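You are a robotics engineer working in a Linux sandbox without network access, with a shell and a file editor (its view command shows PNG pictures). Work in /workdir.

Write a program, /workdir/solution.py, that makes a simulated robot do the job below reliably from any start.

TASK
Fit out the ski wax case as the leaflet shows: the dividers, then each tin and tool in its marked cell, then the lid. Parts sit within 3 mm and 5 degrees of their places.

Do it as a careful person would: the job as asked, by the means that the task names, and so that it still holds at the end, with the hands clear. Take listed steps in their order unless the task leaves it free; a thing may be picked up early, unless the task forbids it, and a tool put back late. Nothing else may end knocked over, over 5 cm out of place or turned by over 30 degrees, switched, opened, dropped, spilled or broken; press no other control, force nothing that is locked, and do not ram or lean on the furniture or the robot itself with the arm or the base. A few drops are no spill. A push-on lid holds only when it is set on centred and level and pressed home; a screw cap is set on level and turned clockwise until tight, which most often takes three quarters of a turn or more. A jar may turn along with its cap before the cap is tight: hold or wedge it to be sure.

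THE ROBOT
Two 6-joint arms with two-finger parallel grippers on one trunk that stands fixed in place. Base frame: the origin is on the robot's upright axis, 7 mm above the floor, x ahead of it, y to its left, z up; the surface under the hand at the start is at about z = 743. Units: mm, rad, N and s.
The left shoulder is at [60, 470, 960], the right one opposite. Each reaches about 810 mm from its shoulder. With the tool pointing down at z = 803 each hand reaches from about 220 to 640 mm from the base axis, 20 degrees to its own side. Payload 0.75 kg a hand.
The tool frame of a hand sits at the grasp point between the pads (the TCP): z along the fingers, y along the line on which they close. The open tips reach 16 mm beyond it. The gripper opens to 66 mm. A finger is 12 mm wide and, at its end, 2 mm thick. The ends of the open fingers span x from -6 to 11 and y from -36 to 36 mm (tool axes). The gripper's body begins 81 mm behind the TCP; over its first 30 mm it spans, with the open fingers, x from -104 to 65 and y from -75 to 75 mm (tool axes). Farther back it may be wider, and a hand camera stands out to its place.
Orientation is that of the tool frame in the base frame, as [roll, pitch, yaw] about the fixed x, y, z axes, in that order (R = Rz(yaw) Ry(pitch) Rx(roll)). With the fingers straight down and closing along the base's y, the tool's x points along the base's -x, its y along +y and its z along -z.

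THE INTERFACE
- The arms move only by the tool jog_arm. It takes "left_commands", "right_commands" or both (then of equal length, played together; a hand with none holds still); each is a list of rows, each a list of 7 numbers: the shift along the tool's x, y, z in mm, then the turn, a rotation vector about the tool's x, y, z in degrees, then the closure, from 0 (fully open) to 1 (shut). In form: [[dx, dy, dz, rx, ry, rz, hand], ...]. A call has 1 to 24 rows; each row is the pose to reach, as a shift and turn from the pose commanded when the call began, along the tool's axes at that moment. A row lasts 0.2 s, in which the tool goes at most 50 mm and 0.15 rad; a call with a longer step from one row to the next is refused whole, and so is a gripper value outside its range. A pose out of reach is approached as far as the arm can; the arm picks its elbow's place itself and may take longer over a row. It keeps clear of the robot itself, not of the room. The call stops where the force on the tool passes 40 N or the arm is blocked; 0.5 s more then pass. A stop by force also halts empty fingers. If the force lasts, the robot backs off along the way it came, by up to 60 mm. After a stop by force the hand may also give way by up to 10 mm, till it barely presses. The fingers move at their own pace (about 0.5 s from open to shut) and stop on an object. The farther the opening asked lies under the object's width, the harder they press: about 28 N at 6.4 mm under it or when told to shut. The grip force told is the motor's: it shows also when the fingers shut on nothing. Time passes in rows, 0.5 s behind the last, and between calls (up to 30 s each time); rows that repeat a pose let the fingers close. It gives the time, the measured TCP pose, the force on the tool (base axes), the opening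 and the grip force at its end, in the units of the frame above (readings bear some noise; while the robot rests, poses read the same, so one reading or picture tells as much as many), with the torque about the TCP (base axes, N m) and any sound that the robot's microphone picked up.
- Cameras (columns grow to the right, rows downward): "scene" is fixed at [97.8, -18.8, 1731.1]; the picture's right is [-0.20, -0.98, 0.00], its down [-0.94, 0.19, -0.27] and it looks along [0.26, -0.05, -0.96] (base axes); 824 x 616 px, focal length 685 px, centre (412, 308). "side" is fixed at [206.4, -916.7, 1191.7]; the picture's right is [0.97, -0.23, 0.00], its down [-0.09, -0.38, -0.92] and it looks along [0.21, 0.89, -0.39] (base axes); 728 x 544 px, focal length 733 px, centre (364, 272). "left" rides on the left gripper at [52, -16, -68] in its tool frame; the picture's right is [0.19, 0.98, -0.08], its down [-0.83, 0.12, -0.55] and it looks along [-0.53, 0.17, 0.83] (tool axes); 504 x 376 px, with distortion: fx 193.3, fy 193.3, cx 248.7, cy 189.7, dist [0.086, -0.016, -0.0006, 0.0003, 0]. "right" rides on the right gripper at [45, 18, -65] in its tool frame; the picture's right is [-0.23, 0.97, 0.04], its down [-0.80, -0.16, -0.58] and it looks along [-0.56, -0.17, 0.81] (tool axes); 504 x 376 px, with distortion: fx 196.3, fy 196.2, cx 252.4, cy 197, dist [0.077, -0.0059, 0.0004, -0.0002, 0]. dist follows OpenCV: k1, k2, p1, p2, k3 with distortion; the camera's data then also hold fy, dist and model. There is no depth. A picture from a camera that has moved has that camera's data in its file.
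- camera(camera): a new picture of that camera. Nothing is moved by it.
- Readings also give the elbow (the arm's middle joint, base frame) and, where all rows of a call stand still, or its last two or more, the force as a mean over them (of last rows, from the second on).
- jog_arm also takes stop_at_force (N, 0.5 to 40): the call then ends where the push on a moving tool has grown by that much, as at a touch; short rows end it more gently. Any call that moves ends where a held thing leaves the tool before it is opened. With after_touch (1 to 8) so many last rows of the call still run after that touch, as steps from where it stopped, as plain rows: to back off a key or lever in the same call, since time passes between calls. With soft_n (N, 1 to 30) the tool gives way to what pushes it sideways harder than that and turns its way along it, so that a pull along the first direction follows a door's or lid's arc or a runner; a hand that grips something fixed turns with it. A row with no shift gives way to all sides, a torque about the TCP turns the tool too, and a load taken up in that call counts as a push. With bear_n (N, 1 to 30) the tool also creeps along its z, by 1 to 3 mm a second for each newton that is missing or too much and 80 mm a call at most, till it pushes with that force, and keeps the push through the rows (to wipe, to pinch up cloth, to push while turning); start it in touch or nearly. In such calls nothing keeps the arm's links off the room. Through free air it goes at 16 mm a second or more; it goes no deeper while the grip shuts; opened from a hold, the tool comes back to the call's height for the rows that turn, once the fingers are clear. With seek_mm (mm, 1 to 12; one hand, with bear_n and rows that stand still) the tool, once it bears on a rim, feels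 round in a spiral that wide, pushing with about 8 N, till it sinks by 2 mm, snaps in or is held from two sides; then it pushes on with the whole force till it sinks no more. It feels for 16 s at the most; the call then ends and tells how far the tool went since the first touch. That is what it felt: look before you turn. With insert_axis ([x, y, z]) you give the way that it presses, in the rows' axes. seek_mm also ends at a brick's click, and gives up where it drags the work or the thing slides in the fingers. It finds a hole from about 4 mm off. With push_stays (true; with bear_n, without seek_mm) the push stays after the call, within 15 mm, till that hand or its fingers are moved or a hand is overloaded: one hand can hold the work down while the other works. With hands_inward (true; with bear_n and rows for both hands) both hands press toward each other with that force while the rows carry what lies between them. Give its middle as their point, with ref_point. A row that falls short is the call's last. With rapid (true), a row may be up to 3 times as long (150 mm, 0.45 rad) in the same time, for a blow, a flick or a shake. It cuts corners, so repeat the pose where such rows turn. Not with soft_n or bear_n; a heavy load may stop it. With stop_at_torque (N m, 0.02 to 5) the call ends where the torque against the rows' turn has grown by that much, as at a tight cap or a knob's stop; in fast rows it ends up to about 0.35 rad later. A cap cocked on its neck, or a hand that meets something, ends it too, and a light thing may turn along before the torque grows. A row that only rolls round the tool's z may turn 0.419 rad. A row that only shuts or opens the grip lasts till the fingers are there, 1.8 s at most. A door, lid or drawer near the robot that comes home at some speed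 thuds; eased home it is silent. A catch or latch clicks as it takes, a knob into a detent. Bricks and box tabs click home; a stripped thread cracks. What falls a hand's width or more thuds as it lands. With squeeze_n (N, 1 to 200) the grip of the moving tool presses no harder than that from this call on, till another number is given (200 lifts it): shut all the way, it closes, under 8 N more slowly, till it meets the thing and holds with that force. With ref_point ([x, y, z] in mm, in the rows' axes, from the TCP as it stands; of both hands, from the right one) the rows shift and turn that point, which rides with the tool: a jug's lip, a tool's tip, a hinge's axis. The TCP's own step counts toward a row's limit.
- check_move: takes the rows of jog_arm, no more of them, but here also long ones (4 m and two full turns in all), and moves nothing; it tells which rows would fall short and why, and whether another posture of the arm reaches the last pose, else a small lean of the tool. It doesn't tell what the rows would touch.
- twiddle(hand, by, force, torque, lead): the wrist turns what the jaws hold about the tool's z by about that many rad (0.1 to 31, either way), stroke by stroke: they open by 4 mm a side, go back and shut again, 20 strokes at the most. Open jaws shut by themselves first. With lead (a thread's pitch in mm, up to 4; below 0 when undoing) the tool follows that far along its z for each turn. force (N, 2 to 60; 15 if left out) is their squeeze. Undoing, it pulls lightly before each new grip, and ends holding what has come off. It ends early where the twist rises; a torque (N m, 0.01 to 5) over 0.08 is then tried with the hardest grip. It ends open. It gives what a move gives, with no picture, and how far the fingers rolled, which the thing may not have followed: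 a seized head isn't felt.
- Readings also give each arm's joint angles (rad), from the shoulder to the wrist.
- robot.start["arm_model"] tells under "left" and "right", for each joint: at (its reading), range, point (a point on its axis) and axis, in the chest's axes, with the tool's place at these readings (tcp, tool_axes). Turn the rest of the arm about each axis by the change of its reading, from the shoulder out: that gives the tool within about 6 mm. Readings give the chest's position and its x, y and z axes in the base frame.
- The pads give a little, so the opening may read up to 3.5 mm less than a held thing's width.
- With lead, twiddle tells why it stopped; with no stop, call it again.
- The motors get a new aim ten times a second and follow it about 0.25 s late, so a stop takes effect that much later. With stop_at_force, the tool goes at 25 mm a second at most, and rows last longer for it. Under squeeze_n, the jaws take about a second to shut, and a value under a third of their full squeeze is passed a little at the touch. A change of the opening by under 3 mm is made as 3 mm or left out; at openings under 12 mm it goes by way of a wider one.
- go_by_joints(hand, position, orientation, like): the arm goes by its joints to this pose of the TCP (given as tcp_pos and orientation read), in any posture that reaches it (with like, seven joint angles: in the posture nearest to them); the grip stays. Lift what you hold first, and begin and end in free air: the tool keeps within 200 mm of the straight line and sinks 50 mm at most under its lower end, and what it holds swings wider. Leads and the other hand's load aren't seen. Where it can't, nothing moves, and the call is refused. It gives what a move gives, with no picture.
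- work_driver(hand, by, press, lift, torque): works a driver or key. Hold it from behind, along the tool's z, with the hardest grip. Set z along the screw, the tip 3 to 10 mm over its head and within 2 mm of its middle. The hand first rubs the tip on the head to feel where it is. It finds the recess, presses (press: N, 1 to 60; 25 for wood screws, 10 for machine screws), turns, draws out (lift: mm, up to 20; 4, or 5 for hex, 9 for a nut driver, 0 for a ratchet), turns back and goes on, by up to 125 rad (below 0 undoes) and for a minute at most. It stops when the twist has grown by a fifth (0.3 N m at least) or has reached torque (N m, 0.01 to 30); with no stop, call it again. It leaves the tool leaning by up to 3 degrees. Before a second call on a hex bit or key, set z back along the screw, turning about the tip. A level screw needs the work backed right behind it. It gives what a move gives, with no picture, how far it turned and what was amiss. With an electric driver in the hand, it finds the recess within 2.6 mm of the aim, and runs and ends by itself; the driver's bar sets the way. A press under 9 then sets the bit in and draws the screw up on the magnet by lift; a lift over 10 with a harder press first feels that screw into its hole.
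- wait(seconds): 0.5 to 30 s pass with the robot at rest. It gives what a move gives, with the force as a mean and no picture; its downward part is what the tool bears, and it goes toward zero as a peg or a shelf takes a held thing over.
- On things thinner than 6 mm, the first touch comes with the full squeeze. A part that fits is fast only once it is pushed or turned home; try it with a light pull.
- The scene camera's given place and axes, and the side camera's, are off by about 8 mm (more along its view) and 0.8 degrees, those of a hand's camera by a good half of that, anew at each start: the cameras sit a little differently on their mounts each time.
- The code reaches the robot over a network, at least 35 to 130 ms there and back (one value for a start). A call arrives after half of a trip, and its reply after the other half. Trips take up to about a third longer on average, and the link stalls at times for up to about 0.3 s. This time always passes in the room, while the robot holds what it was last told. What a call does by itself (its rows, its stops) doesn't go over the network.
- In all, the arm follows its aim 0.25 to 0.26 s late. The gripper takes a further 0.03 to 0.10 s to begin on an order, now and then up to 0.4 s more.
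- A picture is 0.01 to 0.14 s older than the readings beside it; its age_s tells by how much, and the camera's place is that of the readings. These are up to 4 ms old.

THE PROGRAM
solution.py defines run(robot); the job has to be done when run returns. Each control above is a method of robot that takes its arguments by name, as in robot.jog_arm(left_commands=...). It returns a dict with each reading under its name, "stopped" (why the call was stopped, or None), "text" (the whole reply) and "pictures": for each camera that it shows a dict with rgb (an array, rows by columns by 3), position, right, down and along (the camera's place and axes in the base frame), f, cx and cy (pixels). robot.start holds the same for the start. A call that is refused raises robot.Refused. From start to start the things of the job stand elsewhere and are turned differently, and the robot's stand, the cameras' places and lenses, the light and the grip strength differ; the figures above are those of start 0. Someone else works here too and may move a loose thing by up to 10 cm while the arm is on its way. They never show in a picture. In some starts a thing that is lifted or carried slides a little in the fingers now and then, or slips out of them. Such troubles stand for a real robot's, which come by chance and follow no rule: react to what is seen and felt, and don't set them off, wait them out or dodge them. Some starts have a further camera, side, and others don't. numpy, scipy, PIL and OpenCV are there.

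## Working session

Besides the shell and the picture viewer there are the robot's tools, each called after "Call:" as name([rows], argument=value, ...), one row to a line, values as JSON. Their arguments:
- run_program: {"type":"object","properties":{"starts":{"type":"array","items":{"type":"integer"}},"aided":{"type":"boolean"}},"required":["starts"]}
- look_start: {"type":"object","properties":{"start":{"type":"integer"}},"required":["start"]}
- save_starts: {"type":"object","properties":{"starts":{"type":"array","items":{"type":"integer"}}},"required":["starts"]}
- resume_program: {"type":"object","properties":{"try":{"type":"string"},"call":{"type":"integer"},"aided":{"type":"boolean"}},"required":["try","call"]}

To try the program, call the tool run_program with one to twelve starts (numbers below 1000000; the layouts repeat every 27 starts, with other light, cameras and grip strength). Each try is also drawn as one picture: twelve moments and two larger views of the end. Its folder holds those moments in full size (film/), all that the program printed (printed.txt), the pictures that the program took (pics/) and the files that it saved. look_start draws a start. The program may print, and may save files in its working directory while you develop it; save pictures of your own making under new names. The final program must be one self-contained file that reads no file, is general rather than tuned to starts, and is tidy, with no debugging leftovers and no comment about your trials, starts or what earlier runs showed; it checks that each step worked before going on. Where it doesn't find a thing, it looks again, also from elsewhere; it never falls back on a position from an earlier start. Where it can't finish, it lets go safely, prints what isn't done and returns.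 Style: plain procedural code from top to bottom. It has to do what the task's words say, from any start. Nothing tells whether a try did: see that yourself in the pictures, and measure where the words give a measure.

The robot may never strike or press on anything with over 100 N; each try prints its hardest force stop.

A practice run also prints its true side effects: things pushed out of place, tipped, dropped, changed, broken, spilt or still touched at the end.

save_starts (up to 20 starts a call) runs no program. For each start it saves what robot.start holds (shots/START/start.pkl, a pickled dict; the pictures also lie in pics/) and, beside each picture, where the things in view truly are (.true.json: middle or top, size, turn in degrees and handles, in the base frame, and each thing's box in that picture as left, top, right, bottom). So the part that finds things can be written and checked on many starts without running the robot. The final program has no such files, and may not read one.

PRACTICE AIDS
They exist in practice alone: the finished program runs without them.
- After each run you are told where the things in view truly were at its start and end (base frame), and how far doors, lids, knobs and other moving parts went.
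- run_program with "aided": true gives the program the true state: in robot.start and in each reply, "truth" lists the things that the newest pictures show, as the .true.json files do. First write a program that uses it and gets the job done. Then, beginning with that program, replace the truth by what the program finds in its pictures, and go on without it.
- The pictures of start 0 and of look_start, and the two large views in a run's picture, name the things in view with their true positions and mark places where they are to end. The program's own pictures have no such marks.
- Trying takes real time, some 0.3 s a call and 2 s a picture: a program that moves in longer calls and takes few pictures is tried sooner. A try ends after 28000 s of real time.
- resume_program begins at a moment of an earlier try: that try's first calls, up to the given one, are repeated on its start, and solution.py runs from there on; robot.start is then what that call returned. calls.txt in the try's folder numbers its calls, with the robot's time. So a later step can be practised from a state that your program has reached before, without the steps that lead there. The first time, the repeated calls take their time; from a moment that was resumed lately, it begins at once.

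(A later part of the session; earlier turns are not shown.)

```bash
cd /workdir && python dev/sm.py 027 2>&1 | tail -40; tail -40 runs/027_start74/log.txt; wc -l src/*
```

```text
59: cal20/0.83 lon lon lon~~ sho sho{1,-4,0°}{0,0,4°}~ whi?#44 whi gre blu red yel* yel pur*(14) pur cor bru fla lid | 1218s 25min
66: cal20/0.68 lon lon~~~ lon{-2,5,-4°} sho~ sho whi gre blu pur red yel cor bru<STOPPED><LOST> bru bru?#120 bru bru?#139 bru?#149 bru?#159 bru?#168 bru bru{2,-1,-10°}{-0,-4,8°} fla lid | 2072s 41min
67: cal20/0.46 lon lon~ lon sho{-0,-0,-5°}~~~ sho whi gre blu pur{0,-4,-3°} red yel cor bru*(16){-0,-0,-10°} bru?#106 bru fla lid | 1073s 23min
68: cal19/0.71 lon lon lon sho~~ sho* sho{-5,-0,5°} whi gre blu pur red yel*(16) yel*(10) yel*(10) yel*(11) yel cor bru fla lid | 1277s 26min
69: cal20/0.64 lon lon~~{0,0,-4°}~<GIVEUP> lon lon~~ sho sho whi gre blu pur red yel?#91 yel bru cor*(11) cor{2,6,-1°} fla lid | 1194s 25min
70: cal20/0.79 lon lon lon{-0,0,5°}~~ sho<stuck>{0,3,-9°} sho whi gre blu pur red yel cor bru*(10) bru{2,-6,0°}!UNSEATED#109 bru{-8,16,-8°} fla lid{1,0,6°}<NOJOINTS><NOJOINTS><NOJOINTS><NOJOINTS><NOJOINTS><NOJOINTS> | 1114s 23min
71: cal20/0.70 lon lon lon sho~~~ sho whi gre blu pur red yel cor bru*(19){-0,-1,-12°} bru fla lid!NOCASE#125 lid~~~ | 1187s 25min
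72: cal20/0.77 lon lon lon sho sho{-6,5,-0°}~~ whi gre blu pur yel red cor bru fla lid | 1040s 22min
73: cal20/0.60 lon lon lon~ sho~ sho~~ whi gre blu pur red yel cor bru fla lid | 1087s 23min
74: cal20/0.26 MISSING#1 lon MISSING#10 lon MISSING#19 sho MISSING#28 sho MISSING#30 fla* MISSING#35 NOPLAN MISSING#36 sho MISSING#47 whi MISSING#55 gre MISSING#63 blu MISSING#71 red MISSING#79 yel* MISSING#84 yel MISSING#93 pur* MISSING#98 pur?#101 MISSING#102 pur{8,-4,7°}{6,3,-9°}!UNSEATED#110 MISSING#111 pur MISSING#114 cor MISSING#122 bru MISSING#130 fla MISSING#138 NOPLAN MISSING#145 NOPLAN MISSING#152 NOPLAN MISSING#159 | 1280s 25min
76: cal20/0.70 MISSING#1 lon MISSING#3 lon MISSING#12 lon MISSING#21 sho~~ MISSING#32 sho~ MISSING#42 whi MISSING#50 gre MISSING#58 blu MISSING#66 pur MISSING#74 red MISSING#82 yel MISSING#90 bru MISSING#98 cor fla lid | 1134s 23min
79: cal20/0.78 lon lon<GIVEUP> lon* lon lon*(13)<stuck>{1,2,-18°} MISSING#26 lon MISSING#35 sho* MISSING#40 sho MISSING#49 sho* MISSING#54 sho whi gre blu red yel* yel pur* pur bru*(13) bru!UNSEATED#135 bru cor*(19){5,4,11°} cor fla lid | 1501s 30min
  aim_camera right [0.0 0.0 190.0] 2.11
#142 c733 t1183 closer lid 0
  aim_camera right [0.0 0.0 190.0] 2.12
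#143 c735 t1188 closer lid 0
  aim_camera right [0.0 0.0 190.0] 2.11
#144 c737 t1191 closer lid 0
PLAN None
find_case 0.60 [0.4 -0.2 0.0 0.0 0.0 0.0]
#145 c740 t1196 survey (0)
  aim_camera left [0.0 0.0 190.0] 2.23
#146 c742 t1202 closer lid 0
  aim_camera left [0.0 0.0 190.0] 2.02
#147 c744 t1209 closer lid 0
  aim_camera right [0.0 0.0 190.0] 2.20
#148 c748 t1219 closer lid 0
  aim_camera right [0.0 0.0 190.0] 2.11
#149 c750 t1224 closer lid 0
  aim_camera right [0.0 0.0 190.0] 2.12
#150 c752 t1229 closer lid 0
  aim_camera right [0.0 0.0 190.0] 2.11
#151 c754 t1233 closer lid 0
PLAN None
find_case 0.59 [0.4 -0.2 0.0 0.0 0.0 0.0]
#152 c757 t1238 survey (0)
  aim_camera left [0.0 0.0 190.0] 2.23
#153 c759 t1244 closer lid 0
  aim_camera left [0.0 0.0 190.0] 2.02
#154 c762 t1251 closer lid 0
  aim_camera right [0.0 0.0 190.0] 2.20
#155 c766 t1262 closer lid 0
  aim_camera right [0.0 0.0 190.0] 2.11
#156 c768 t1266 closer lid 0
  aim_camera right [0.0 0.0 190.0] 2.12
#157 c770 t1272 closer lid 0
  aim_camera right [0.0 0.0 190.0] 2.11
#158 c772 t1275 closer lid 0
PLAN None
find_case 0.60 [0.4 -0.2 0.0 0.0 0.0 0.0]
#159 c775 t1280 survey (0)
END 775 1280.40 1541.43 112.71
  198 src/a_geometry.py
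  297 src/b_vision.py
  238 src/c_arms.py
  182 src/d_survey.py
  234 src/e_plan.py
  135 src/f_ready.py
  457 src/g_work.py
 1741 total
```

```bash
cd /workdir && python dev/score.py 027 2>&1 | tail -40
```

```text
59 case moves: 2 | white #044:84/0° | lon0.3 lon0.3 sho0.3 sho0.5 whi1.1 gre0.8 blu0.5 red0.3 yel1.1 pur0.7 cor0.5 bru0.6 fla1.4 lid0.0
66 case moves: 2 | | lon0.7 lon0.4 sho0.6 sho0.1 whi1.4 gre0.8 blu0.6 pur0.1 red0.7 yel0.6 cor1.8 bru2.6 fla0.9 lid1.4
67 case moves: 0 | | lon0.5 lon0.5 sho0.5 sho0.5 whi0.9 gre1.1 blu1.2 pur0.8 red1.4 yel1.0 cor1.4 bru0.9 fla1.2 lid1.4
68 case moves: 0 | yellow#025:49/90° | lon0.5 lon1.0 sho0.5 sho0.5 whi1.3 gre0.2 blu1.7 pur0.9 red1.4 yel2.1 cor0.7 bru0.3 fla1.2 lid1.4
69 case moves: 2 | | lon0.4 lon0.4 sho0.5 sho0.4 whi1.3 gre2.3 blu1.0 pur0.8 red0.8 yel1.1 bru0.9 cor0.1 fla1.6 lid1.0
70 case moves: 2 | green #026:4/0° blue w#026:3/0° purple#026:4/0° red wa#026:4/0° yellow#026:4/0° waxing#026:3/0° | lon0.8 lon0.4 sho0.3 sho0.7 whi0.6 gre1.6 blu0.8 pur0.5 red2.6 yel0.7 cor1.0 bru1.2 fla0.7 lid1.0
71 case moves: 4 | yellow#022:56/0° | lon0.9 lon0.3 sho0.8 sho0.4 whi0.9 gre1.3 blu1.3 pur0.3 red0.5 yel0.6 cor0.8 bru1.2 fla0.6 lid1.0
72 case moves: 2 | blue w#024:3/0° purple#024:5/0° red wa#024:4/0° yellow#024:3/0° waxing#024:3/0° black #024:3/0° | lon0.6 lon0.6 sho0.2 sho0.7 whi0.5 gre1.6 blu0.5 pur0.2 yel1.9 red1.7 cor0.7 bru1.6 fla1.1 lid1.0
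73 case moves: 1 | | lon0.2 lon0.2 sho0.2 sho0.2 whi0.5 gre0.3 blu0.5 pur1.3 red1.0 yel0.9 cor1.0 bru0.5 fla0.3 lid0.0
74 case moves: 0 | | lon0.3 lon0.7 sho0.5 sho1.0 whi1.0 gre1.2 blu1.0 red0.5 yel0.8 pur2.9 cor1.6 bru0.6 fla1.3
76 case moves: 1 | red wa#051:82/0° | lon0.9 lon0.7 sho0.9 sho0.2 whi0.6 gre0.3 blu0.6 pur2.1 red0.5 yel0.9 bru0.4 cor2.8 fla1.4 lid1.4
79 case moves: 4 | | lon0.6 lon0.6 sho0.8 sho0.7 whi1.3 gre1.0 blu1.6 red0.8 yel0.5 pur1.5 bru0.8 cor0.5 fla1.1 lid1.4
```

```bash
cd /workdir && cat src/a_geometry.py src/b_vision.py src/d_survey.py
```

```text
"""Fits out the ski wax case: dividers, tins, tools and lid, in the leaflet's order.

Lengths are in mm, angles in rad, poses are 4x4 matrices. The world frame has the base frame's axes and is tied
to the case as it is first seen, with z = 0 on the felt that it stands on.
"""
import itertools

import cv2
import numpy as np
from scipy.linalg import block_diag
from scipy.ndimage import gaussian_filter1d, maximum_filter
from scipy.optimize import least_squares
from scipy.spatial import ConvexHull
from scipy.spatial.transform import Rotation

# ---------------------------------------------------------------- poses

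DEG = np.pi / 180
X, Y, Z = np.eye(3)
inv = np.linalg.inv


def norm(v):
    return np.sqrt((np.asarray(v) ** 2).sum(-1))


def unit(v):
    return np.asarray(v) / (norm(v)[..., None] + 1e-12)


def shift(x=0.0, y=0.0, z=0.0):
    x, y, z = np.broadcast_arrays(x, y, z)
    T = np.tile(np.eye(4), x.shape + (1, 1))
    T[..., 0, 3], T[..., 1, 3], T[..., 2, 3] = x, y, z
    return T


def turn(axis, angle):
    i, j = {'x': (1, 2), 'y': (2, 0), 'z': (0, 1)}[axis]
    T = np.tile(np.eye(4), np.shape(angle) + (1, 1))
    T[..., i, i] = T[..., j, j] = np.cos(angle)
    T[..., j, i], T[..., i, j] = np.sin(angle), -np.sin(angle)
    return T


def twist(v):
    T = shift(*v[:3])
    T[:3, :3] = Rotation.from_rotvec(v[3:]).as_matrix()
    return T


def untwist(T):
    return np.concatenate([T[..., :3, 3], Rotation.from_matrix(T[..., :3, :3]).as_rotvec()], -1)


def apply(T, points):
    return np.asarray(points, float) @ np.swapaxes(T[..., :3, :3], -1, -2) + (
        T[:3, 3] if T.ndim == 2 else T[..., None, :3, 3])


def nudged(T, v):
    """T shifted by v[:3] and turned by v[3:] about its own origin, along the outer axes."""
    return shift(*T[:3, 3]) @ twist(v) @ shift(*-T[:3, 3]) @ T


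def heading(T):
    return np.arctan2(T[1, 0], T[0, 0])


def angle_between(A, B):
    return norm(untwist(inv(A) @ B)[3:])


def grid(*axes):
    return np.stack(np.meshgrid(*axes, indexing='ij'), -1).reshape(-1, len(axes)).astype(float)


# ---------------------------------------------------------------- the kit

# Hue (degrees), its spread, and the ranges of saturation and brightness.
COLOURS = {
    'blue': (213, 25, .2, 1, .25, 1), 'green': (130, 32, .2, 1, .3, 1), 'white': (0, 999, 0, .16, .45, 1),
    'yellow': (54, 13, .3, 1, .35, 1), 'red': (0, 16, .3, 1, .3, 1), 'purple': (282, 28, .18, 1, .2, 1),
    'birch': (46, 15, .1, .65, .5, 1), 'cherry': (26, 19, .3, .92, .3, 1), 'cork': (40, 18, .15, .8, .35, 1),
    'black': (0, 999, 0, .22, 0, .5), 'orange': (24, 15, .45, 1, .45, 1), 'leather': (21, 14, .42, .95, .2, 1),
    'brass': (42, 12, .5, 1, .3, 1), 'walnut': (20, 18, .25, .9, .08, .72), 'cream': (45, 60, 0, .35, .5, 1),
    'felt': (115, 48, .06, .6, .08, .7),
}
RIM, FLOOR, TABLE = 32, 6, -8
DIVIDERS, BLOCKS, CLOSE_FITS = ('long', 'short'), ('cork', 'brush', 'flask'), ('long', 'short', 'lid')
FIXTURES = ('board', 'stands', 'leaflet', 'trunk')
COLUMNS, ROWS = (-64.5, -19.5, 45), (-45, 0, 45)
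LONG_GROOVES, SHORT_GROOVES = (-22.5, 22.5), (-42, 3)
TIN_CELLS = dict(zip(('blue', 'green', 'white', 'yellow', 'red', 'purple'), itertools.product(COLUMNS, ROWS)))

# The parts: the leaflet's step, name, shape, colour, and the seat's x and y in the case.
PARTS = ([(2, 'long divider', 'long', 'birch', (0, y)) for y in LONG_GROOVES]
         + [(3, 'short divider', 'short', 'cherry', (x, 0)) for x in SHORT_GROOVES]
         + [(4, colour + ' tin', 'tin', colour, TIN_CELLS[colour]) for colour in ('white', 'green', 'blue')]
         + [(5, colour + ' tin', 'tin', colour, TIN_CELLS[colour]) for colour in ('purple', 'red', 'yellow')]
         + [(6, 'cork', 'cork', 'cork', (45, 45)), (6, 'brush', 'brush', 'black', (45, -45)),
            (7, 'flask', 'flask', 'orange', (45, 0)), (8, 'lid', 'lid', 'leather', (0, 0))])


def box(x0, x1, y0, y1, z0, z1, colour=''):
    return np.array([[x0, y0], [x1, y0], [x1, y1], [x0, y1]], float), z0, z1, colour


def block(length, width, z0, z1, colour=''):
    return box(-length / 2, length / 2, -width / 2, width / 2, z0, z1, colour)


def cylinder(radius, z0, z1, colour=''):
    angles = np.arange(24) * np.pi / 12
    return 1.005 * radius * np.c_[np.cos(angles), np.sin(angles)], z0, z1, colour


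def between(half, gaps, width=6.2):
    """The stretches of a strip that remain beside its grooves or notches."""
    return np.r_[-half, np.add.outer(gaps, [-width / 2, width / 2]).ravel(), half].reshape(-1, 2)


def depth_outside(shape, points):
    """About how far points (in the shape's frame) lie outside the shape; negative inside."""
    return np.maximum.reduceat(points @ shape['normals'].T - shape['offsets'], shape['first'], -1).min(-1)


def make_shape(scale, prisms, prints=(), pitch=4.5, rounding=0.0):
    """Planes, edge samples and face samples of upright prisms, with flat prints on them. The origin is midway up."""
    middle = max(p[2] for p in prisms) / 2
    normals, offsets, first, corners, edges, faces, colours = [], [], [], [], [], [], []
    for outline, z0, z1, colour in list(prisms) + list(prints):
        low, high = (np.c_[outline, np.full(len(outline), z - middle)] * scale for z in (z0, z1))
        sides = np.cross(unit(np.roll(low, -1, 0) - low), Z)
        lines, centre = [], high.mean(0)
        for k, side in enumerate(sides):
            after = (k + 1) % len(sides)
            lines.append((high[k], high[after], side if z1 > z0 else Z, Z, False))
            count = min(int(norm(high[k] - high[after]) / pitch / 2) + 1, 12)
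            for u in (np.arange(count) + .5) / count:
                p, drop = high[k] + u * (high[after] - high[k]), low[k] - high[k]
                faces += [(*centre + v * (p - centre), *Z) for v in (.45, .78)]
                if z1 > z0:
                    faces += [(*centre + v * (p - centre) + drop, *-Z) for v in (.45, .78)]
                    faces += [(*p + v * drop, *side) for v in (.2, .5, .8)]
            if z1 > z0:
                lines += [(low[k], low[after], side, -Z, False), (low[k], high[k], sides[k - 1], side, len(sides) > 4)]
        colours += [colour] * (len(faces) - len(colours))
        for a, b, one, other, smooth in lines:
            length, curved = norm(b - a), len(sides) > 4
            count = int(np.clip(round(length / pitch * (1 if z1 > z0 else 1.6)), 1 if curved else 4, 24))
            edges += [(*(a + b) / 2 + u * (length - 4) * unit(b - a), *unit(b - a), *one, *other, smooth,
                       length + 9 * curved) for u in (np.arange(count) + .5) / count - .5]
        if z1 > z0:
            first.append(len(normals))
            normals += [*sides, Z, -Z]
            offsets += [*(sides * low).sum(1), high[0, 2], -low[0, 2]]
            corners += [*low, *high]
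    corners, edges, faces = np.array(corners), np.array(edges), np.array(faces)
    shape = dict(normals=np.array(normals), offsets=np.array(offsets), first=first, half=corners.max(0),
                 corners=corners[ConvexHull(corners).vertices])
    across = .3 * (edges[:, 6:9] - edges[:, 9:12])
    bare = np.minimum(depth_outside(shape, edges[:, :3] + across), depth_outside(shape, edges[:, :3] - across)) > 0
    outer = depth_outside(shape, faces[:, :3] + .3 * faces[:, 3:]) > 0
    edges[:, :3] -= rounding * (edges[:, 6:9] + edges[:, 9:12]) * (1 - edges[:, 12:13])
    return dict(shape, rounding=rounding, edges=edges[bare], faces=faces[outer], colours=np.array(colours)[outer])


def make_shapes(scale):
    walls = [block(203, 164, 0, FLOOR)]
    for s in (-1, 1):
        walls += [box(*sorted((88 * s, 92 * s)), -72.5, 72.5, FLOOR, RIM),
                  box(-88, 88, *sorted((68.5 * s, 72.5 * s)), FLOOR, RIM)]
        walls += [box(*sorted((84.5 * s, 88 * s)), a, b, FLOOR, RIM) for a, b in between(68.5, LONG_GROOVES)]
        walls += [box(a, b, *sorted((65 * s, 68.5 * s)), FLOOR, RIM) for a, b in between(84.5, SHORT_GROOVES)]
    prisms = dict(
        long=[block(174.8, 5, 0, 13)] + [box(a, b, -2.5, 2.5, 13, 26) for a, b in between(87.4, SHORT_GROOVES)],
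        short=[block(135.8, 5, 13, 26)] + [box(a, b, -2.5, 2.5, 0, 13) for a, b in between(67.9, LONG_GROOVES)],
        tin=[cylinder(18, 0, 54)],
        brush=[block(75, 36, 18, 50), block(68, 31, 0, 18, 'any')],
        cork=[block(75, 36, 0, 50)],
        flask=[block(75, 36, 0, 35), cylinder(12.5, 35, 55, 'white')],
        lid=[block(199, 160, 0, 65), cylinder(6, 65, 74, 'any'), cylinder(13, 74, 88, 'brass')])
    shapes = {kind: make_shape(scale, parts, rounding=dict(long=0, short=0, tin=.2).get(kind, .5))
              for kind, parts in prisms.items()}
    return dict(shapes, case=make_shape(scale, walls, case_labels()),
                board=make_shape(scale, [block(720, 310, 0, -TABLE)], [block(703, 293, -TABLE, -TABLE)], pitch=15),
                stands=make_shape(scale, [box(x - 7, x + 7, y - 10, y + 10, 0, 9)
                                          for x, y in grid([-49, 49], [-67.5, -22.5, 22.5, 67.5])], pitch=15),
                leaflet=make_shape(scale, [block(420, 350, 0, 30)], pitch=15),
                trunk=make_shape(1, [block(364, 1300, 0, 400)], pitch=99))


def case_labels():
    return ([box(x - 13, x + 13, y - 10, y + 10, 6.5, 6.5, colour) for colour, (x, y) in TIN_CELLS.items()]
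            + [box(16, 74, y - 8, y + 8, 6.5, 6.5, 'cream') for y in ROWS])


# ---------------------------------------------------------------- seeing

def camera_pose(picture):
    u, _, v = np.linalg.svd(np.array([picture['right'], picture['down'], picture['along']], float).T)
    T = shift(*picture['position'])
    T[:3, :3] = u @ v
    return T


def make_view(picture, T, gains=1.0):
    rgb = np.minimum(np.asarray(picture['rgb']) * gains, 255).astype(np.float32)
    free = np.zeros(rgb.shape[:2], np.uint8)
    free[4:-4, 4:-4] = 1
    return dict(T=T, rgb=rgb, free=free, dist=picture.get('dist'),
                focal=np.array([picture['f'], picture.get('fy', picture['f'])]),
                centre=np.array([picture['cx'], picture['cy']]) - .4)


def project(view, points):
    v = (points - view['T'][:3, 3]) @ view['T'][:3, :3]
    ab = v[..., :2] / np.maximum(v[..., 2:], 1e-2)
    if view['dist'] is not None:
        k1, k2, p1, p2 = view['dist'][:4]
        ab = np.clip(ab, -20, 20)
        r2 = np.minimum((ab ** 2).sum(-1, keepdims=True), 3)
        ab = ab * (1 + k1 * r2 + k2 * r2 ** 2 + 2 * ab @ [[p2], [p1]]) + r2 * [p2, p1]
    return ab * view['focal'] + view['centre']


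def sample(image, pixels, mode=cv2.INTER_LINEAR):
    if pixels.size == 0:
        return np.zeros(pixels.shape[:-1] + image.shape[2:], image.dtype)
    where = np.clip(pixels, -1e4, 1e4).astype(np.float32).reshape(len(pixels), -1, 2)
    return cv2.remap(image, where, None, mode).reshape(pixels.shape[:-1] + image.shape[2:])


def is_free(view, pixels):
    return sample(view['free'], pixels, cv2.INTER_NEAREST) > 0


def mask_out(view, corners, hem=9):
    """Marks the part of the picture that a convex body hides."""
    corners = corners[ConvexHull(project(dict(view, dist=None), corners)).vertices]
    outline = np.linspace(corners, np.roll(corners, -1, 0), 10, axis=1).reshape(-1, 3)
    outline = [np.clip(project(view, outline), -5000, 5000).round().astype(np.int32)]
    cv2.fillPoly(view['free'], outline, 0)
    cv2.polylines(view['free'], outline, True, 0, hem)


def in_sight(view, points, things):
    """Which points lie in the free part of the picture with none of the things before them."""
    seen, eye = is_free(view, project(view, points)), view['T'][:3, 3]
    rays = unit(eye - points)
    for thing in things:
        shape, back = thing['shape'], inv(thing['T'])
        near = np.flatnonzero(seen & (norm(np.cross(rays, thing['T'][:3, 3] - eye)) < norm(shape['half'])))
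        start = apply(back, points[near]) @ shape['normals'].T - shape['offsets']
        rate = apply(back, eye) @ shape['normals'].T - shape['offsets'] - start + 1e-9
        enter = np.maximum.reduceat(np.where(rate < 0, -start / rate, 0), shape['first'], 1)
        leave = np.minimum.reduceat(np.where(rate > 0, -start / rate, 1), shape['first'], 1)
        seen[near] = (enter >= leave).all(1)
    return seen


def likeness(rgb, colour, lit=1):
    """How well each pixel agrees with a named colour, from 0 to 1, allowing for glare if lit and for shade if not."""
    hue, spread, s0, s1, v0, v1 = COLOURS[colour]
    h, s, v = cv2.cvtColor(rgb.reshape(1, -1, 3).astype(np.float32) / 255, cv2.COLOR_RGB2HSV)[0].T
    s0 = s0 * (1 - (.4 + .5 * lit) * np.interp(v, (.65, .9), (0, 1)))
    s1 = s1 + .015 / (v + .01) + .25 * (1 - lit) * (spread < 999)
    v0, v1 = v0 * (.25 + .75 * lit), v1 + .25 * lit * (colour == 'black')
    miss = (np.maximum(abs((h - hue + 180) % 360 - 180) - spread, 0) / (7 + .4 / (s * v + .01))) ** 2
    miss += ((s - np.clip(s, s0, s1)) / .08) ** 2 + ((v - np.clip(v, v0, v1)) / .15) ** 2
    washed_out = np.interp(rgb[..., :2].min(-1), (185, 205), (0, .7)) * (colour == 'yellow')
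    return np.maximum(np.exp(-miss).reshape(rgb.shape[:-1]), washed_out * lit)


def mark_backdrop(view, board, things):
    """Adds to the view how much each pixel differs from the felt, border or table that would lie bare there."""
    rows, columns = view['free'].shape
    rays = (grid(range(rows), range(columns))[:, ::-1] - view['centre']) / view['focal']
    if view['dist'] is not None:
        rays = cv2.undistortPoints(rays[None], np.eye(3), np.array(view['dist'], float)).reshape(-1, 2)
    T = shift(z=-board['shape']['half'][2]) @ inv(board['T']) @ view['T']
    rays = np.c_[rays, np.ones(len(rays))] @ T[:3, :3].T
    ground = (T[:2, 3] + rays[:, :2] * T[2, 3] / np.maximum(-rays[:, 2:], .01)).reshape(rows, columns, 2)
    beyond = (abs(ground) - board['shape']['half'][:2]).max(2)
    bare = dict(view, free=view['free'].copy())
    for thing in things:
        mask_out(bare, apply(thing['T'], thing['shape']['corners']))
    r, g, b = np.moveaxis(np.log(cv2.GaussianBlur(view['rgb'], (0, 0), .7) + 12), 2, 0)
    tone = np.stack([r - g, g - b, np.maximum(r, g)], 2)
    view['novel'] = np.ones((rows, columns), np.float32)
    for start, end in ((-999, -9.5), (-6, -2), (6, 40)):
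        known = tone[(beyond > start) & (beyond < end) & (bare['free'] > 0)]
        if len(known):
            off = tone - np.median(known, 0)
            off[..., 2] *= np.where(off[..., 2] < 0, .3, 1)
            off /= np.clip(5 * np.median(abs(known - np.median(known, 0)), 0), [.1, .13, .3], [.16, .25, .7])
            here = (beyond > start - 5) & (beyond < end + (5 if end < 0 else 1e9))
            view['novel'][here] = np.minimum(view['novel'], 1 - np.exp(-norm(off) ** 4))[here]


def visible_edges(view, thing, others):
    """Edge samples of a thing that the view shows: points, pixels, and normals in the picture."""
    T, edges = thing['T'], thing['shape']['edges']
    to_eye = apply(inv(T), view['T'][:3, 3]) - edges[:, :3]
    one, other = (to_eye * edges[:, 6:9]).sum(1) > 0, (to_eye * edges[:, 9:12]).sum(1) > 0
< truncated lines 307-411 >
...t side."""
    T, shape, worst = thing['T'], thing['shape'], 0
    for side in np.r_[np.eye(3), -np.eye(3)]:
        points = apply(T, shape['faces'][shape['faces'][:, 3:] @ side > .8, :3] + 7 * side)
        rays = unit(points - view['T'][:3, 3])
        seen = in_sight(view, points + rays * 200, [thing] + others)
        if abs(T[2, :3] @ side) < .5 and seen.sum() > 1:
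            pixels = project(view, points[seen])
            like = likeness(sample(view['rgb'], pixels), thing['colour'], .5) * sample(view['novel'], pixels)
            worst = max(worst, like.mean())
    return worst


def rectify(view, T, half, step):
    """The picture laid out on the xy plane of T: colours, free mask, and each cell's place."""
    xs, ys = (np.arange(-h, h + .1, step) for h in half)
    points = apply(T, grid(xs, ys, [0])).reshape(len(xs), len(ys), 3)
    pixels = project(view, points)
    return sample(view['rgb'], pixels), is_free(view, pixels), points


def find_labels(view, T, radius, turns, scale):
    """Searches for the case's printed floor round the pose T; gives the match and the case's pose."""
    paints = dict(blue=(70, 110, 200), green=(90, 180, 110), white=(200, 200, 200), yellow=(200, 190, 40),
                  red=(230, 90, 90), purple=(170, 100, 210), cream=(190, 180, 150))
    wood, best = (110, 75, 50), (-1, T)
    pattern = np.full((170, 130, 3), wood, np.float32)
    for outline, _, _, colour in case_labels():
        (x0, y0), (x1, y1) = (outline[[0, 2]] + [85, 65]).astype(int)
        pattern[x0:x1, y0:y1] = paints[colour]
    pattern = cv2.resize(pattern, None, fx=.5, fy=.5, interpolation=cv2.INTER_AREA)
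    view = dict(view, rgb=cv2.GaussianBlur(view['rgb'], (0, 0), 1))
    for angle in turns:
        plane = T @ turn('z', angle) @ shift(z=(FLOOR - RIM / 2) * scale)
        rgb, free, points = rectify(view, plane, (85 + radius, 65 + radius), 2 * scale)
        rgb[~free] = wood
        _, value, _, (j, i) = cv2.minMaxLoc(cv2.matchTemplate(rgb, pattern, cv2.TM_CCOEFF_NORMED))
        if value > best[0]:
            best = value, shift(*points[i + 42, j + 32] - plane[:3, 3]) @ T @ turn('z', angle)
    return best


def outline_candidates(view, thing, rest, frame, half):
    """Poses, turned from the rest pose about the upright, where the thing's outline and colour seem to show."""
    kind, upright = thing['kind'], abs(rest[2, 2]) > .9
    step, count = (3.5, 3) if kind == 'lid' else (2, 10)
    size = abs(rest[:3, :3]) @ thing['shape']['half']
    height = size[2] * (1 if kind == 'tin' and not upright else 1.5 if kind in ('flask', 'lid') and upright else 2)
    rgb, free, points = rectify(view, frame @ shift(z=height), half, step)
    dx, dy = (cv2.Sobel(rgb, -1, i, 1 - i) / 8 for i in (0, 1))
    power = (dx ** 2 + dy ** 2).sum(2) + 1e-6
    strength = 1.5 * saturate(power ** .5) ** 2 * free
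    middles = project(view, points + (kind == 'tin') * (size[2] - height) * Z)
    colour = likeness(sample(view['rgb'], middles), thing['colour'], .7) * (.2 + .8 * sample(view['novel'], middles))
    maps = [strength, strength * (dx ** 2 - dy ** 2).sum(2) / power, strength * (2 * dx * dy).sum(2) / power,
            colour * free]
    reach = np.arange(-(norm(size[:2]) + 9) // step, (norm(size[:2]) + 9) // step + 2) * step
    cells = grid(reach, reach, [0]).reshape(len(reach), len(reach), 3)
    is_round = kind == 'tin' and upright
    angles = np.zeros(1) if is_round else np.arange(0, np.pi, max(3.5 / size[:2].max(), 3 * DEG))
    scores = []
    for angle in angles:
        if is_round:
            outside, normal, share = norm(cells) - size[0], np.arctan2(cells[..., 1], cells[..., 0]), 1
        else:
            beyond = abs(apply(turn('z', -angle), cells))[..., :2] - size[:2]
            outside, normal, share = beyond.max(2), angle + beyond.argmax(2) * np.pi / 2, size[beyond.argmax(2)] ** .6
        rim, inner, outer = np.exp(-(outside / step) ** 2) * share, outside < -.5, (abs(outside - 6) < 3) * share
        rim = rim / rim.sum()
        kernels = [.3 * rim, .7 * rim * np.cos(2 * normal), .7 * rim * np.sin(2 * normal),
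                   inner / inner.sum() - .5 * outer / outer.sum()]
        scores.append(sum(cv2.filter2D(m.astype(np.float32), -1, k.astype(np.float32), borderType=cv2.BORDER_CONSTANT)
                          for m, k in zip(maps, kernels)))
    best, which = np.max(scores, 0), np.argmax(scores, 0)
    peaks = np.argwhere(best == maximum_filter(best, 13))
    poses = []
    for i, j in peaks[np.argsort(-best[tuple(peaks.T)])]:
        T = shift(*points[i, j, :2], size[2]) @ turn('z', heading(frame) + angles[which[i, j]]) @ rest
        if all(depth_outside(thing['shape'], apply(inv(P), T[:3, 3])) > 3 for P in poses):
            poses.append(T)
        if len(poses) == count:
            break
    return poses


# ---------------------------------------------------------------- calibration and survey

def level(T, z):
    return shift(*T[:2, 3], z) @ turn('z', heading(T))


def set_scale(job, scale):
    shapes = make_shapes(scale)
    job['scale'] = scale
    for thing in job['parts'] + [job[kind] for kind in FIXTURES + ('case',)]:
        thing['shape'] = shapes[thing['kind']]


def solve_arms(job, arms):
    """Fits the arms' errors to their sightings of the case. Gives the kit's size factor and each sighting's miss."""
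    def misses(u):
        parts = []
        for arm, errors in zip(arms, u[1:].reshape(len(arms), -1)):
            arm['errors'] = errors * ARM_SPREAD
            q, seen = (np.array(part) for part in zip(*arm['sightings']))
            seen[:, :3, 3] *= 1 + .03 * u[0]
            parts.append(untwist(inv(job['case']['T']) @ tool_pose(arm, q) @ camera_mount(arm) @ seen))
        return np.r_[(np.concatenate(parts) / [.25, .25, .4, .003, .003, .0015]).ravel(), u]

    u = np.concatenate([[0]] + [arm['errors'] / ARM_SPREAD for arm in arms])
    u = least_squares(misses, u, max_nfev=3).x
    u = least_squares(misses, u, max_nfev=10, loss='cauchy', f_scale=3).x
    return 1 + .03 * u[0], norm(misses(u)[:-len(u)].reshape(-1, 6))


def sight_case(job, arm, q, picture):
    """Notes where a picture shows the case, first where the arm's model expects it and then farther round."""
    case, view = job['case'], placed_hand_view(arm, picture, q)
    guesses = [dict(case), dict(case, T=find_labels(view, case['T'], 70, np.arange(-9, 10, 3) * DEG, job['scale'])[1])]
    for guess, spread in itertools.product(guesses, ([3, 3, 5, .03, .03, .02], [1, 1, 2, .02, .02, .01])):
        guess['T'] = fit([view], guess, [], spread)
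    best = max(guesses, key=lambda guess: edge_match([view], guess, []))
    if colour_match([view], best, [])[1] > .45 and edge_match([view], best, []) > .58:
        arm['sightings'].append((q, inv(view['T']) @ best['T']))


def register_scene(job, view):
    """Corrects the scene camera's pose by the board's plane and the case's place, and finds the board."""
    case, board, scale = job['case'], job['board'], job['scale']
    seen = fit([view], case, [], [3, 3, 15, .008, .008, .02])
    green = dict(view, rgb=np.dstack([100 * likeness(view['rgb'], 'felt')] * 3).astype(np.float32))
    felt = dict(shape=make_shape(scale, [block(703, 293, 0, .1)], pitch=15))
    guesses = [fit([green], dict(felt, T=level(seen, seen[2, 3] - 15) @ turn('z', angle) @ shift(x, y)), [],
                   [10, 10, 6, .005, .005, .025]) for x, y, angle in grid([0, -30, 30], [35, 5, 65], [0, -.07, .07])]
    T = max(guesses, key=lambda T: edge_match([green], dict(felt, T=T), []))
    for picture, spread in ((green, [3, 3, 8, .006, .01, .006]), (view, [1, 1, 4, .008, .006, .002])):
        T = fit([picture], dict(felt, T=T), [], spread)
    T = T @ shift(z=-board['shape']['half'][2])
    board['T'] = level(T, -board['shape']['half'][2])
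    view['T'], seen = board['T'] @ inv(T) @ view['T'], board['T'] @ inv(T) @ seen
    seen = fit([view], dict(case, T=level(seen, RIM / 2 * scale)), [], [3, 3, 0, 0, 0, .02])
    board['T'], view['T'] = case['T'] @ inv(seen) @ board['T'], case['T'] @ inv(seen) @ view['T']
    job['scene pose'] = view['T']
    job['leaflet']['T'] = board['T'] @ shift(0, 180, -4) @ turn('x', 65 * DEG) @ shift(0, 175 * scale, -13)
    job['stands']['T'] = board['T'] @ shift(*np.multiply([-235, -52.5, 8.5], scale))


def white_balance(job, views):
    """Colour gains that make the leaflet's paper grey in these views."""
    leaflet = job['leaflet']
    points = apply(leaflet['T'], grid(np.linspace(-.7, .7, 20), np.linspace(-.8, .3, 14), [1]) * leaflet['shape']['half'])
    rgb = np.concatenate([sample(view['rgb'], project(view, points[in_sight(view, points, [])])) for view in views])
    if len(rgb) < 60:
        return np.ones(3)
    paper = np.median(rgb[rgb.min(1) >= np.median(rgb.min(1))], 0) + 1
    return np.minimum(paper.max() / paper, 1.3) ** .8


def ground_under(job, T):
    """The height of the felt or the table under a pose."""
    spot = apply(inv(job['board']['T']), T[:3, 3])
    return 0 if (abs(spot) < job['board']['shape']['half'])[:2].all() else TABLE * job['scale']


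def lowest(thing):
    return apply(thing['T'], thing['shape']['corners'])[..., 2].min(-1)


def others_than(job, thing):
    return [other for other in job['parts'] + [job['case']] if other is not thing and other['T'] is not None]


def overlaps(a, b):
    def enters(one, other):
        depth = depth_outside(other['shape'], apply(inv(other['T']) @ one['T'], one['shape']['faces'][:, :3] * .8))
        thin = (one['kind'] in DIVIDERS) + (other['kind'] in DIVIDERS)
        return (depth < (-3, -1, 8)[thin]).mean() > (.12, .12, .2)[thin]
    near = norm(a['T'][:3, 3] - b['T'][:3, 3]) < norm(a['shape']['half']) + norm(b['shape']['half'])
    return near and (enters(a, b) or enters(b, a))


def over_case(job, T, margin=0):
    return (abs(apply(inv(job['case']['T']), T[:3, 3])) < job['case']['shape']['half'] + margin)[:2].all()


def fallen_poses(kind):
    return [turn('x', np.pi / 2), turn('y', np.pi / 2)][:dict(lid=0, tin=1, long=1, short=1).get(kind, 2)]


def weigh(job, views, thing, T, spread):
    """A guess that the thing is at about T, with how well the views bear it out."""
    guess = dict(thing, T=T)
    others = [other for other in others_than(job, thing) if other['kind'] == 'case' or not overlaps(guess, other)]
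    lean = .025 * spread if thing['kind'] == 'flask' else .002 * spread
    guess['T'] = fit(views[:1], guess, others, [spread, spread, 0, lean, lean, .6 * spread / thing['shape']['half'].max()])
    matches, shares = [], []
    for view in views:
        seen = dict(guess, T=fit([view], guess, others, [1.5, 1.5, 1, .01, .01, .01]))
        colour, share = colour_match([view], seen, others)
        spill = overflow(view, seen, others) * (.5 if thing['kind'] in DIVIDERS else .25) if 'novel' in view else 0
        matches.append(edge_match([view], seen, others) * colour * (1 - spill))
        shares.append(share ** 2 * (1 if view['dist'] is None else 2))
    doubt = max(0, .3 - sum(shares))
    guess['match'] = (np.dot(matches, shares) + doubt * (thing['match'] if T is thing['T'] else 0)) / (sum(shares) + doubt)
    return guess


def new_guesses(job, views, thing, rest):
    board, eye, guesses = job['board'], views[0]['T'][:3, 3], []
    unexplained = dict(views[0], free=views[0]['free'].copy())
    for other in [job['leaflet']] + ([] if thing['lifted'] else [job['case']]):
        mask_out(unexplained, apply(other['T'], other['shape']['corners'] * (.92 if other is job['leaflet'] else 1)), 3)
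    in_case = [] if not thing['lifted'] else [FLOOR] if thing['kind'] in DIVIDERS and rest[2, 2] > .9 else [FLOOR, RIM]
    for T in outline_candidates(unexplained, thing, rest, level(board['T'], 0) @ shift(y=55), (410, 275)):
        ray = T[:3, 3] - eye
        for ground in in_case if over_case(job, T) else [ground_under(job, T)]:
            guess = weigh(job, views, thing, shift(*ray * ground / ray[2]) @ T, 5)
            guess['match'] *= (1 if rest[2, 2] > .9 else .85) * (.8 if over_case(job, T) else 1)
            guess['match'] *= np.interp((abs(apply(inv(board['T']), T[:3, 3]) - 40 * Y)[:2] - [370, 240]).max(), (0, 60), (1, .5))
            if thing['kind'] == 'lid' or not any(overlaps(guess, part) for part in job['parts'] if part['seated']):
                guesses.append(guess)
    return guesses


def best_together(options):
    """Takes one guess or None from each list, so that no two overlap and they match best as a whole."""
    clashes, beam = {}, [(0, [])]
    for guesses in options:
        grown = [(total, chosen + [None]) for total, chosen in beam]
        for (total, chosen), guess in itertools.product(beam, [guess for guess in guesses if guess['match'] > .25]):
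            for other in filter(None, chosen):
                if (id(guess), id(other)) not in clashes:
                    clashes[id(guess), id(other)] = overlaps(guess, other)
            if not any(clashes[id(guess), id(other)] for other in filter(None, chosen)):
                grown.append((total + (guess['match'] - .25) * (3 if guess['kind'] == 'lid' else 1), chosen + [guess]))
        beam = sorted(grown, key=lambda entry: -entry[0])[:400]
    return beam[0][1]


def sure_match(thing):
    """The match from which a guess is trusted; more is asked after setbacks."""
    return min(.45 + .04 * thing['setbacks'], .65)


def survey(job, views):
    """Confirms where the loose parts are, and searches the first view for any that are not. None means not found."""
    loose = [thing for thing in job['parts'] if not thing['seated'] and thing is not job['worker']['held']]
    guesses = {thing['name']: [] for thing in loose}
    mark_backdrop(views[0], job['board'], others_than(job, None))
    for thing, other in itertools.product(loose, loose):
        if other['T'] is not None and (other is thing or thing['kind'] == other['kind'] == 'tin' and len(views) > 1):
            guess = weigh(job, views, thing, other['T'], 2)
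            moved = norm(apply(guess['T'] - other['T'], thing['shape']['corners'])).max() > 4
            guesses[thing['name']].append(guess if moved else dict(guess, T=other['T']))
    chosen = best_together([guesses[thing['name']] for thing in loose])
    unsure = guesses
    for fallen in (False, True):
        unsure = {thing['name']: thing for thing, guess in zip(loose, chosen) if thing['name'] in unsure
                  and (not guess or guess['match'] < sure_match(thing) + .1 * fallen or fallen and thing['lifted'])}
        for thing in unsure.values():
            for rest in fallen_poses(thing['kind']) if fallen else [np.eye(4)]:
                guesses[thing['name']] += new_guesses(job, views, thing, rest)
        chosen = best_together([guesses[thing['name']] for thing in loose])
    for thing, guess in zip(loose, chosen):
        thing['T'], thing['match'] = (guess['T'], guess['match']) if guess else (None, 0)
```

```bash
cd /workdir && cat src/f_ready.py; head -30 runs/027_start74/log.txt; ls runs/027_start74 | head -20; python dev/show.py 027_74:1 -s 1.5
```

```text
# ---------------------------------------------------------------- getting ready

def calibration_postures(job, arm):
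    """Ten postures, as unlike each other as may be, from which the hand's camera sees the case."""
    poses = looking_poses(arm, job['case']['T'][:3, 3], (200, 270), np.array([0, 18, 36]) * DEG, 12 * DEG)
    q = joints_for(arm, poses)
    q = q[(joint_room(q) > .12) & (abs(q[:, [3, 5]]) < [1.1, 2.6]).all(1) & (poses[:, 2, 3] > 135) & (poses[:, 2, 2] < -.72)
          & (apply(inv(job['case']['T']), poses[:, :3, 3])[:, 1] < 50)]
    weighted, chosen = q * [2, 2, 1.5, 1.5, 1.5, .7], [0]
    for _ in range(10):
        chosen.append(norm(weighted[:, None] - weighted[chosen]).min(1).argmax())
    return sorted(q[chosen[1:]], key=lambda posture: posture[5])


def calibrate(job):
    """Finds the case, and by it the true poses of both arms and all cameras, and the kit's size. False if that fails."""
    case, picture = job['case'], job['robot'].camera(camera='scene')['pictures']['scene']
    lowering = shift(z=SHOULDER_HEIGHT - job['arms'][0]['shoulder'][2, 3])
    view = make_view(picture, lowering @ camera_pose(picture))
    value, case['T'] = find_labels(view, shift(420, 0, RIM / 2 * job['scale']), 330, np.arange(0, 360, 5) * DEG, job['scale'])
    if value < .45:
        return False
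    shots = []
    for arm in job['arms']:
        arm.update(base=lowering @ arm['shoulder'], sightings=[], errors=0 * ARM_SPREAD, gains=np.ones(3))
        for q in calibration_postures(job, arm):
            step = untwist(inv(forward(arm['q'])) @ forward(q))
            count = int(max(norm(step[:3]) / 38, norm(step[3:]) / .12, abs(q - arm['q']).max() / .12)) + 3
            poses = tool_pose(arm, np.linspace(arm['q'], q, count)[1:])
            poses[:, 2, 3] = np.maximum(poses[:, 2, 3], 135)
            follow(job, arm, joints_for(arm, poses))
            shots.append((arm, job['robot'].camera(camera=arm['name'])['pictures'][arm['name']], arm['q']))
            sight_case(job, arm, arm['q'], shots[-1][1])
            if arm['sightings']:
                solve_arms(job, [arm])
        rise(job, arm, 160)
        arm['parked'] = go_by_joints(job, arm, parked_joints(arm))
        if len(arm['sightings']) < 6:
            return False
    factor, misses = solve_arms(job, job['arms'])
    growth = shift(z=RIM / 2 * job['scale'] * (factor - 1))
    case['T'] = growth @ case['T']
    for arm in job['arms']:
        arm['base'] = growth @ arm['base']
    set_scale(job, job['scale'] * factor)
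    shoulders = [apply(arm['base'], arm['errors'][:3]) for arm in job['arms']]
    job['trunk']['T'] = shift(*np.mean(shoulders, 0) - [60, 0, 320])
    register_scene(job, view)
    job['scene gains'] = white_balance(job, [view])
    for arm in job['arms']:
        arm['gains'] = white_balance(job, [placed_hand_view(*shot) for shot in shots if shot[0] is arm])
    note('calibrated', job['scale'], len(misses), np.percentile(misses, [50, 80, 100]), edge_match([view], job['board'], []))  #DBG
    return np.percentile(misses, 80) < 6


def look_over(job):
    """With both arms aside, brings the case and all parts up to date. Gives the scene's view."""
    park_both(job)
    still_held(job['worker'])
    view = scene_view(job)
    move_case(job, level(job['case']['T'], RIM / 2 * job['scale']))
    find_case(job, view)
    for thing in job['parts']:
        if thing['seated'] and thing['kind'] not in DIVIDERS:
            colour, share = colour_match([view], thing, others_than(job, thing))
            thing['seated'] = share < .3 or max(colour, edge_match([view], thing, others_than(job, thing))) > .35
            if not thing['seated']: note('UNSEATED', thing['name'])  #DBG
    survey(job, [view] + job.pop('close look', []))
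    snap(job, 'survey', [view], [round(t['match'], 2) for t in job['parts'] if not t['seated']])  #DBG
    return view


def look_closer(job, view, thing):
    """Looks with the hands' cameras for a thing that is in doubt: where it seems to be, then all over the table."""
    spots, views = list(apply(job['board']['T'], grid([-230, 0, 230], [130, -70], [20]))), [view]
    for target in spots if thing['T'] is None else [thing['T'][:3, 3]] + spots:
        if thing['match'] < sure_match(thing):
            views = glance(job, target, (0, 15, 30, 45)) + views
            survey(job, views)
            snap(job, 'closer', views[:1], thing['name'], thing['match'])  #DBG


def find_case(job, view):
    """Checks in the scene's view that the case is where it was, and searches round there if not."""
    case, others = filled_case(job)

    def trial(T, spread):
        guess = dict(case, T=fit([view], dict(case, T=T), others, [spread, spread, 0, 0, 0, spread / 150]))
        return edge_match([view], guess, others) * colour_match([view], guess, others)[0], guess['T']

    if job['parts'][-1]['T'] is not None and over_case(job, job['parts'][-1]['T']):
        return
    value, T = trial(case['T'], 3)
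    note('find_case', value, untwist(inv(case['T']) @ T))  #DBG
    if value < .42:
        starts = [nudged(case['T'], [x, y, 0, 0, 0, angle]) for x, y, angle in
                  grid(range(-100, 101, 25), range(-100, 101, 25), np.arange(-.5, .51, .25)) if np.hypot(x, y) < 115]
        found, elsewhere = trial(max((trial(start, 12) for start in starts), key=lambda entry: entry[0])[1], 3)
        note('SEARCHED', found, untwist(inv(case['T']) @ elsewhere))  #DBG
        T = elsewhere if found > value + .08 else T
    if norm(apply(T - case['T'], case['shape']['corners'])).max() > 3:
        move_case(job, T)


def filled_case(job):
    """The case as one body with all that is seated in it, and the other things."""
    case, shape = job['case'], dict(job['case']['shape'], rounding=.5)
    for thing in job['parts']:
        if thing['seated']:
            T, own = inv(case['T']) @ thing['T'], thing['shape']
            R, t = T[:3, :3].T, T[:3, 3]
            shape['first'] = shape['first'] + [k + len(shape['normals']) for k in own['first']]
            added = dict(normals=own['normals'] @ R, offsets=own['offsets'] + own['normals'] @ R @ t,
                         edges=own['edges'] @ block_diag(R, R, R, R, 1, 1) + np.pad(t, (0, 11)),
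                         faces=own['faces'] @ block_diag(R, R) + np.pad(t, (0, 3)),
                         colours=[colour or thing['colour'] for colour in own['colours']])
            shape.update({key: np.concatenate([shape[key], added[key]]) for key in added})
    return dict(case, shape=shape), [thing for thing in others_than(job, case) if not thing['seated']]


def tied_to_case(job, view, spread):
    """The view with its pose corrected, so that it shows the case just where that is taken to be."""
    case, others = filled_case(job)
    T = fit([view], case, others, np.repeat([1, .004], 3) * spread)
    note('  side', edge_match([view], dict(case, T=T), others), untwist(inv(case['T']) @ T) * [1, 1, 1, 57, 57, 57])  #DBG
    return dict(view, T=case['T'] @ inv(T) @ view['T'])


def move_case(job, T):
    for thing in job['parts']:
        if thing['seated']:
            thing['T'] = T @ inv(job['case']['T']) @ thing['T']
    job['case']['T'] = T


TEXT left joints allow a turn about the tool's z of: [4.538, -1.396]
   move None [-0.2 0.5 0.3] [-0.1 0.0 0.0]
TEXT right joints allow a turn about the tool's z of: [5.236, -0.698]
   move None [0.4 0.2 0.2] [-0.1 -0.2 0.0]
calibrated 0.98 20 [1.6 1.8 2.4] 0.26
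find_case 0.77 [0.1 0.0 0.0 0.0 0.0 -0.0]
#1 c49 t87 survey (0.82 0.63 0.69 0.51 0.78 0.65 0.77 0.71 0.77 0.62 0.78 0.60 0.84 0)
PLAN (long divider right 1.60 1 14.92 8.00 0.00 [-12.8 0.0 4.3])
  refine long divider 2 0.68 1.00 0.93 [-0.8 2.9 -1.4] -1.67
  refine long divider 2 0.75 1.00 0.95 [-1.8 2.5 -0.5] -0.98
#2 c53 t105 pick long divider True
   move 2 [0.7 -1.2 -1.9] [-0.3 0.1 -0.1]
  refine long divider 2 0.84 1.00 0.50 [-0.6 -0.1 0.5] -1.17
#3 c55 t107 last look True
   move 1.50 [-0.1 -0.9 -2.4] [-0.4 0.1 -0.0]
  gripped 4.10 4.92 [-1.1 -0.0 -2.4 0.0 -0.0 0.0]
   move None [0.0 -1.1 -0.3] [-0.5 0.1 0.3]
   move None [0.1 -0.1 0.8] [0.1 -0.0 0.0]
  aim_camera left [-208.2 120.2 240.4] 3.81
  track_case True 0.93 [-0.1 -0.0 -0.5 0.0 0.0 -0.0]
  side 0.80 [0.1 0.0 1.1 0.1 -0.0 0.1]
  held (0.75 0.73 0.69) [-0.3 -0.0 0.3 0.1 0.1 0.4] 4.10
#4 c65 t131 insert long divider
  stage 75 0 57.08 [-1.8 1.5 56.5 0.3 0.4 -0.3] [3.9 4.4 -1.5]
  track_case True 0.93 [-0.3 0.1 -0.2 0.0 0.0 0.0]
  side 0.81 [0.4 -0.2 1.3 0.0 0.1 -0.0]
  held (0.72 0.71 0.66) [0.2 -0.1 -0.1 -0.0 -0.3 0.1] 4.10
#5 c68 t136 insert long divider
  stage 36.60 0 35.82 [1.6 -0.8 35.1 -0.2 -0.5 0.1] [1.1 0.2 1.9]
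   line_up [0.3 -0.2 27.0 0.1 -0.1 0.2] [-1.4 -0.1 -2.6 3.2 2.6 -0.6]
calls.txt
film
film.png
log.txt
pics
printed.txt
snap001.pkl
snap002.pkl
snap003.pkl
snap004.pkl
snap005.pkl
snap006.pkl
snap007.pkl
snap008.pkl
snap009.pkl
snap010.pkl
snap011.pkl
snap012.pkl
snap013.pkl
snap014.pkl
```

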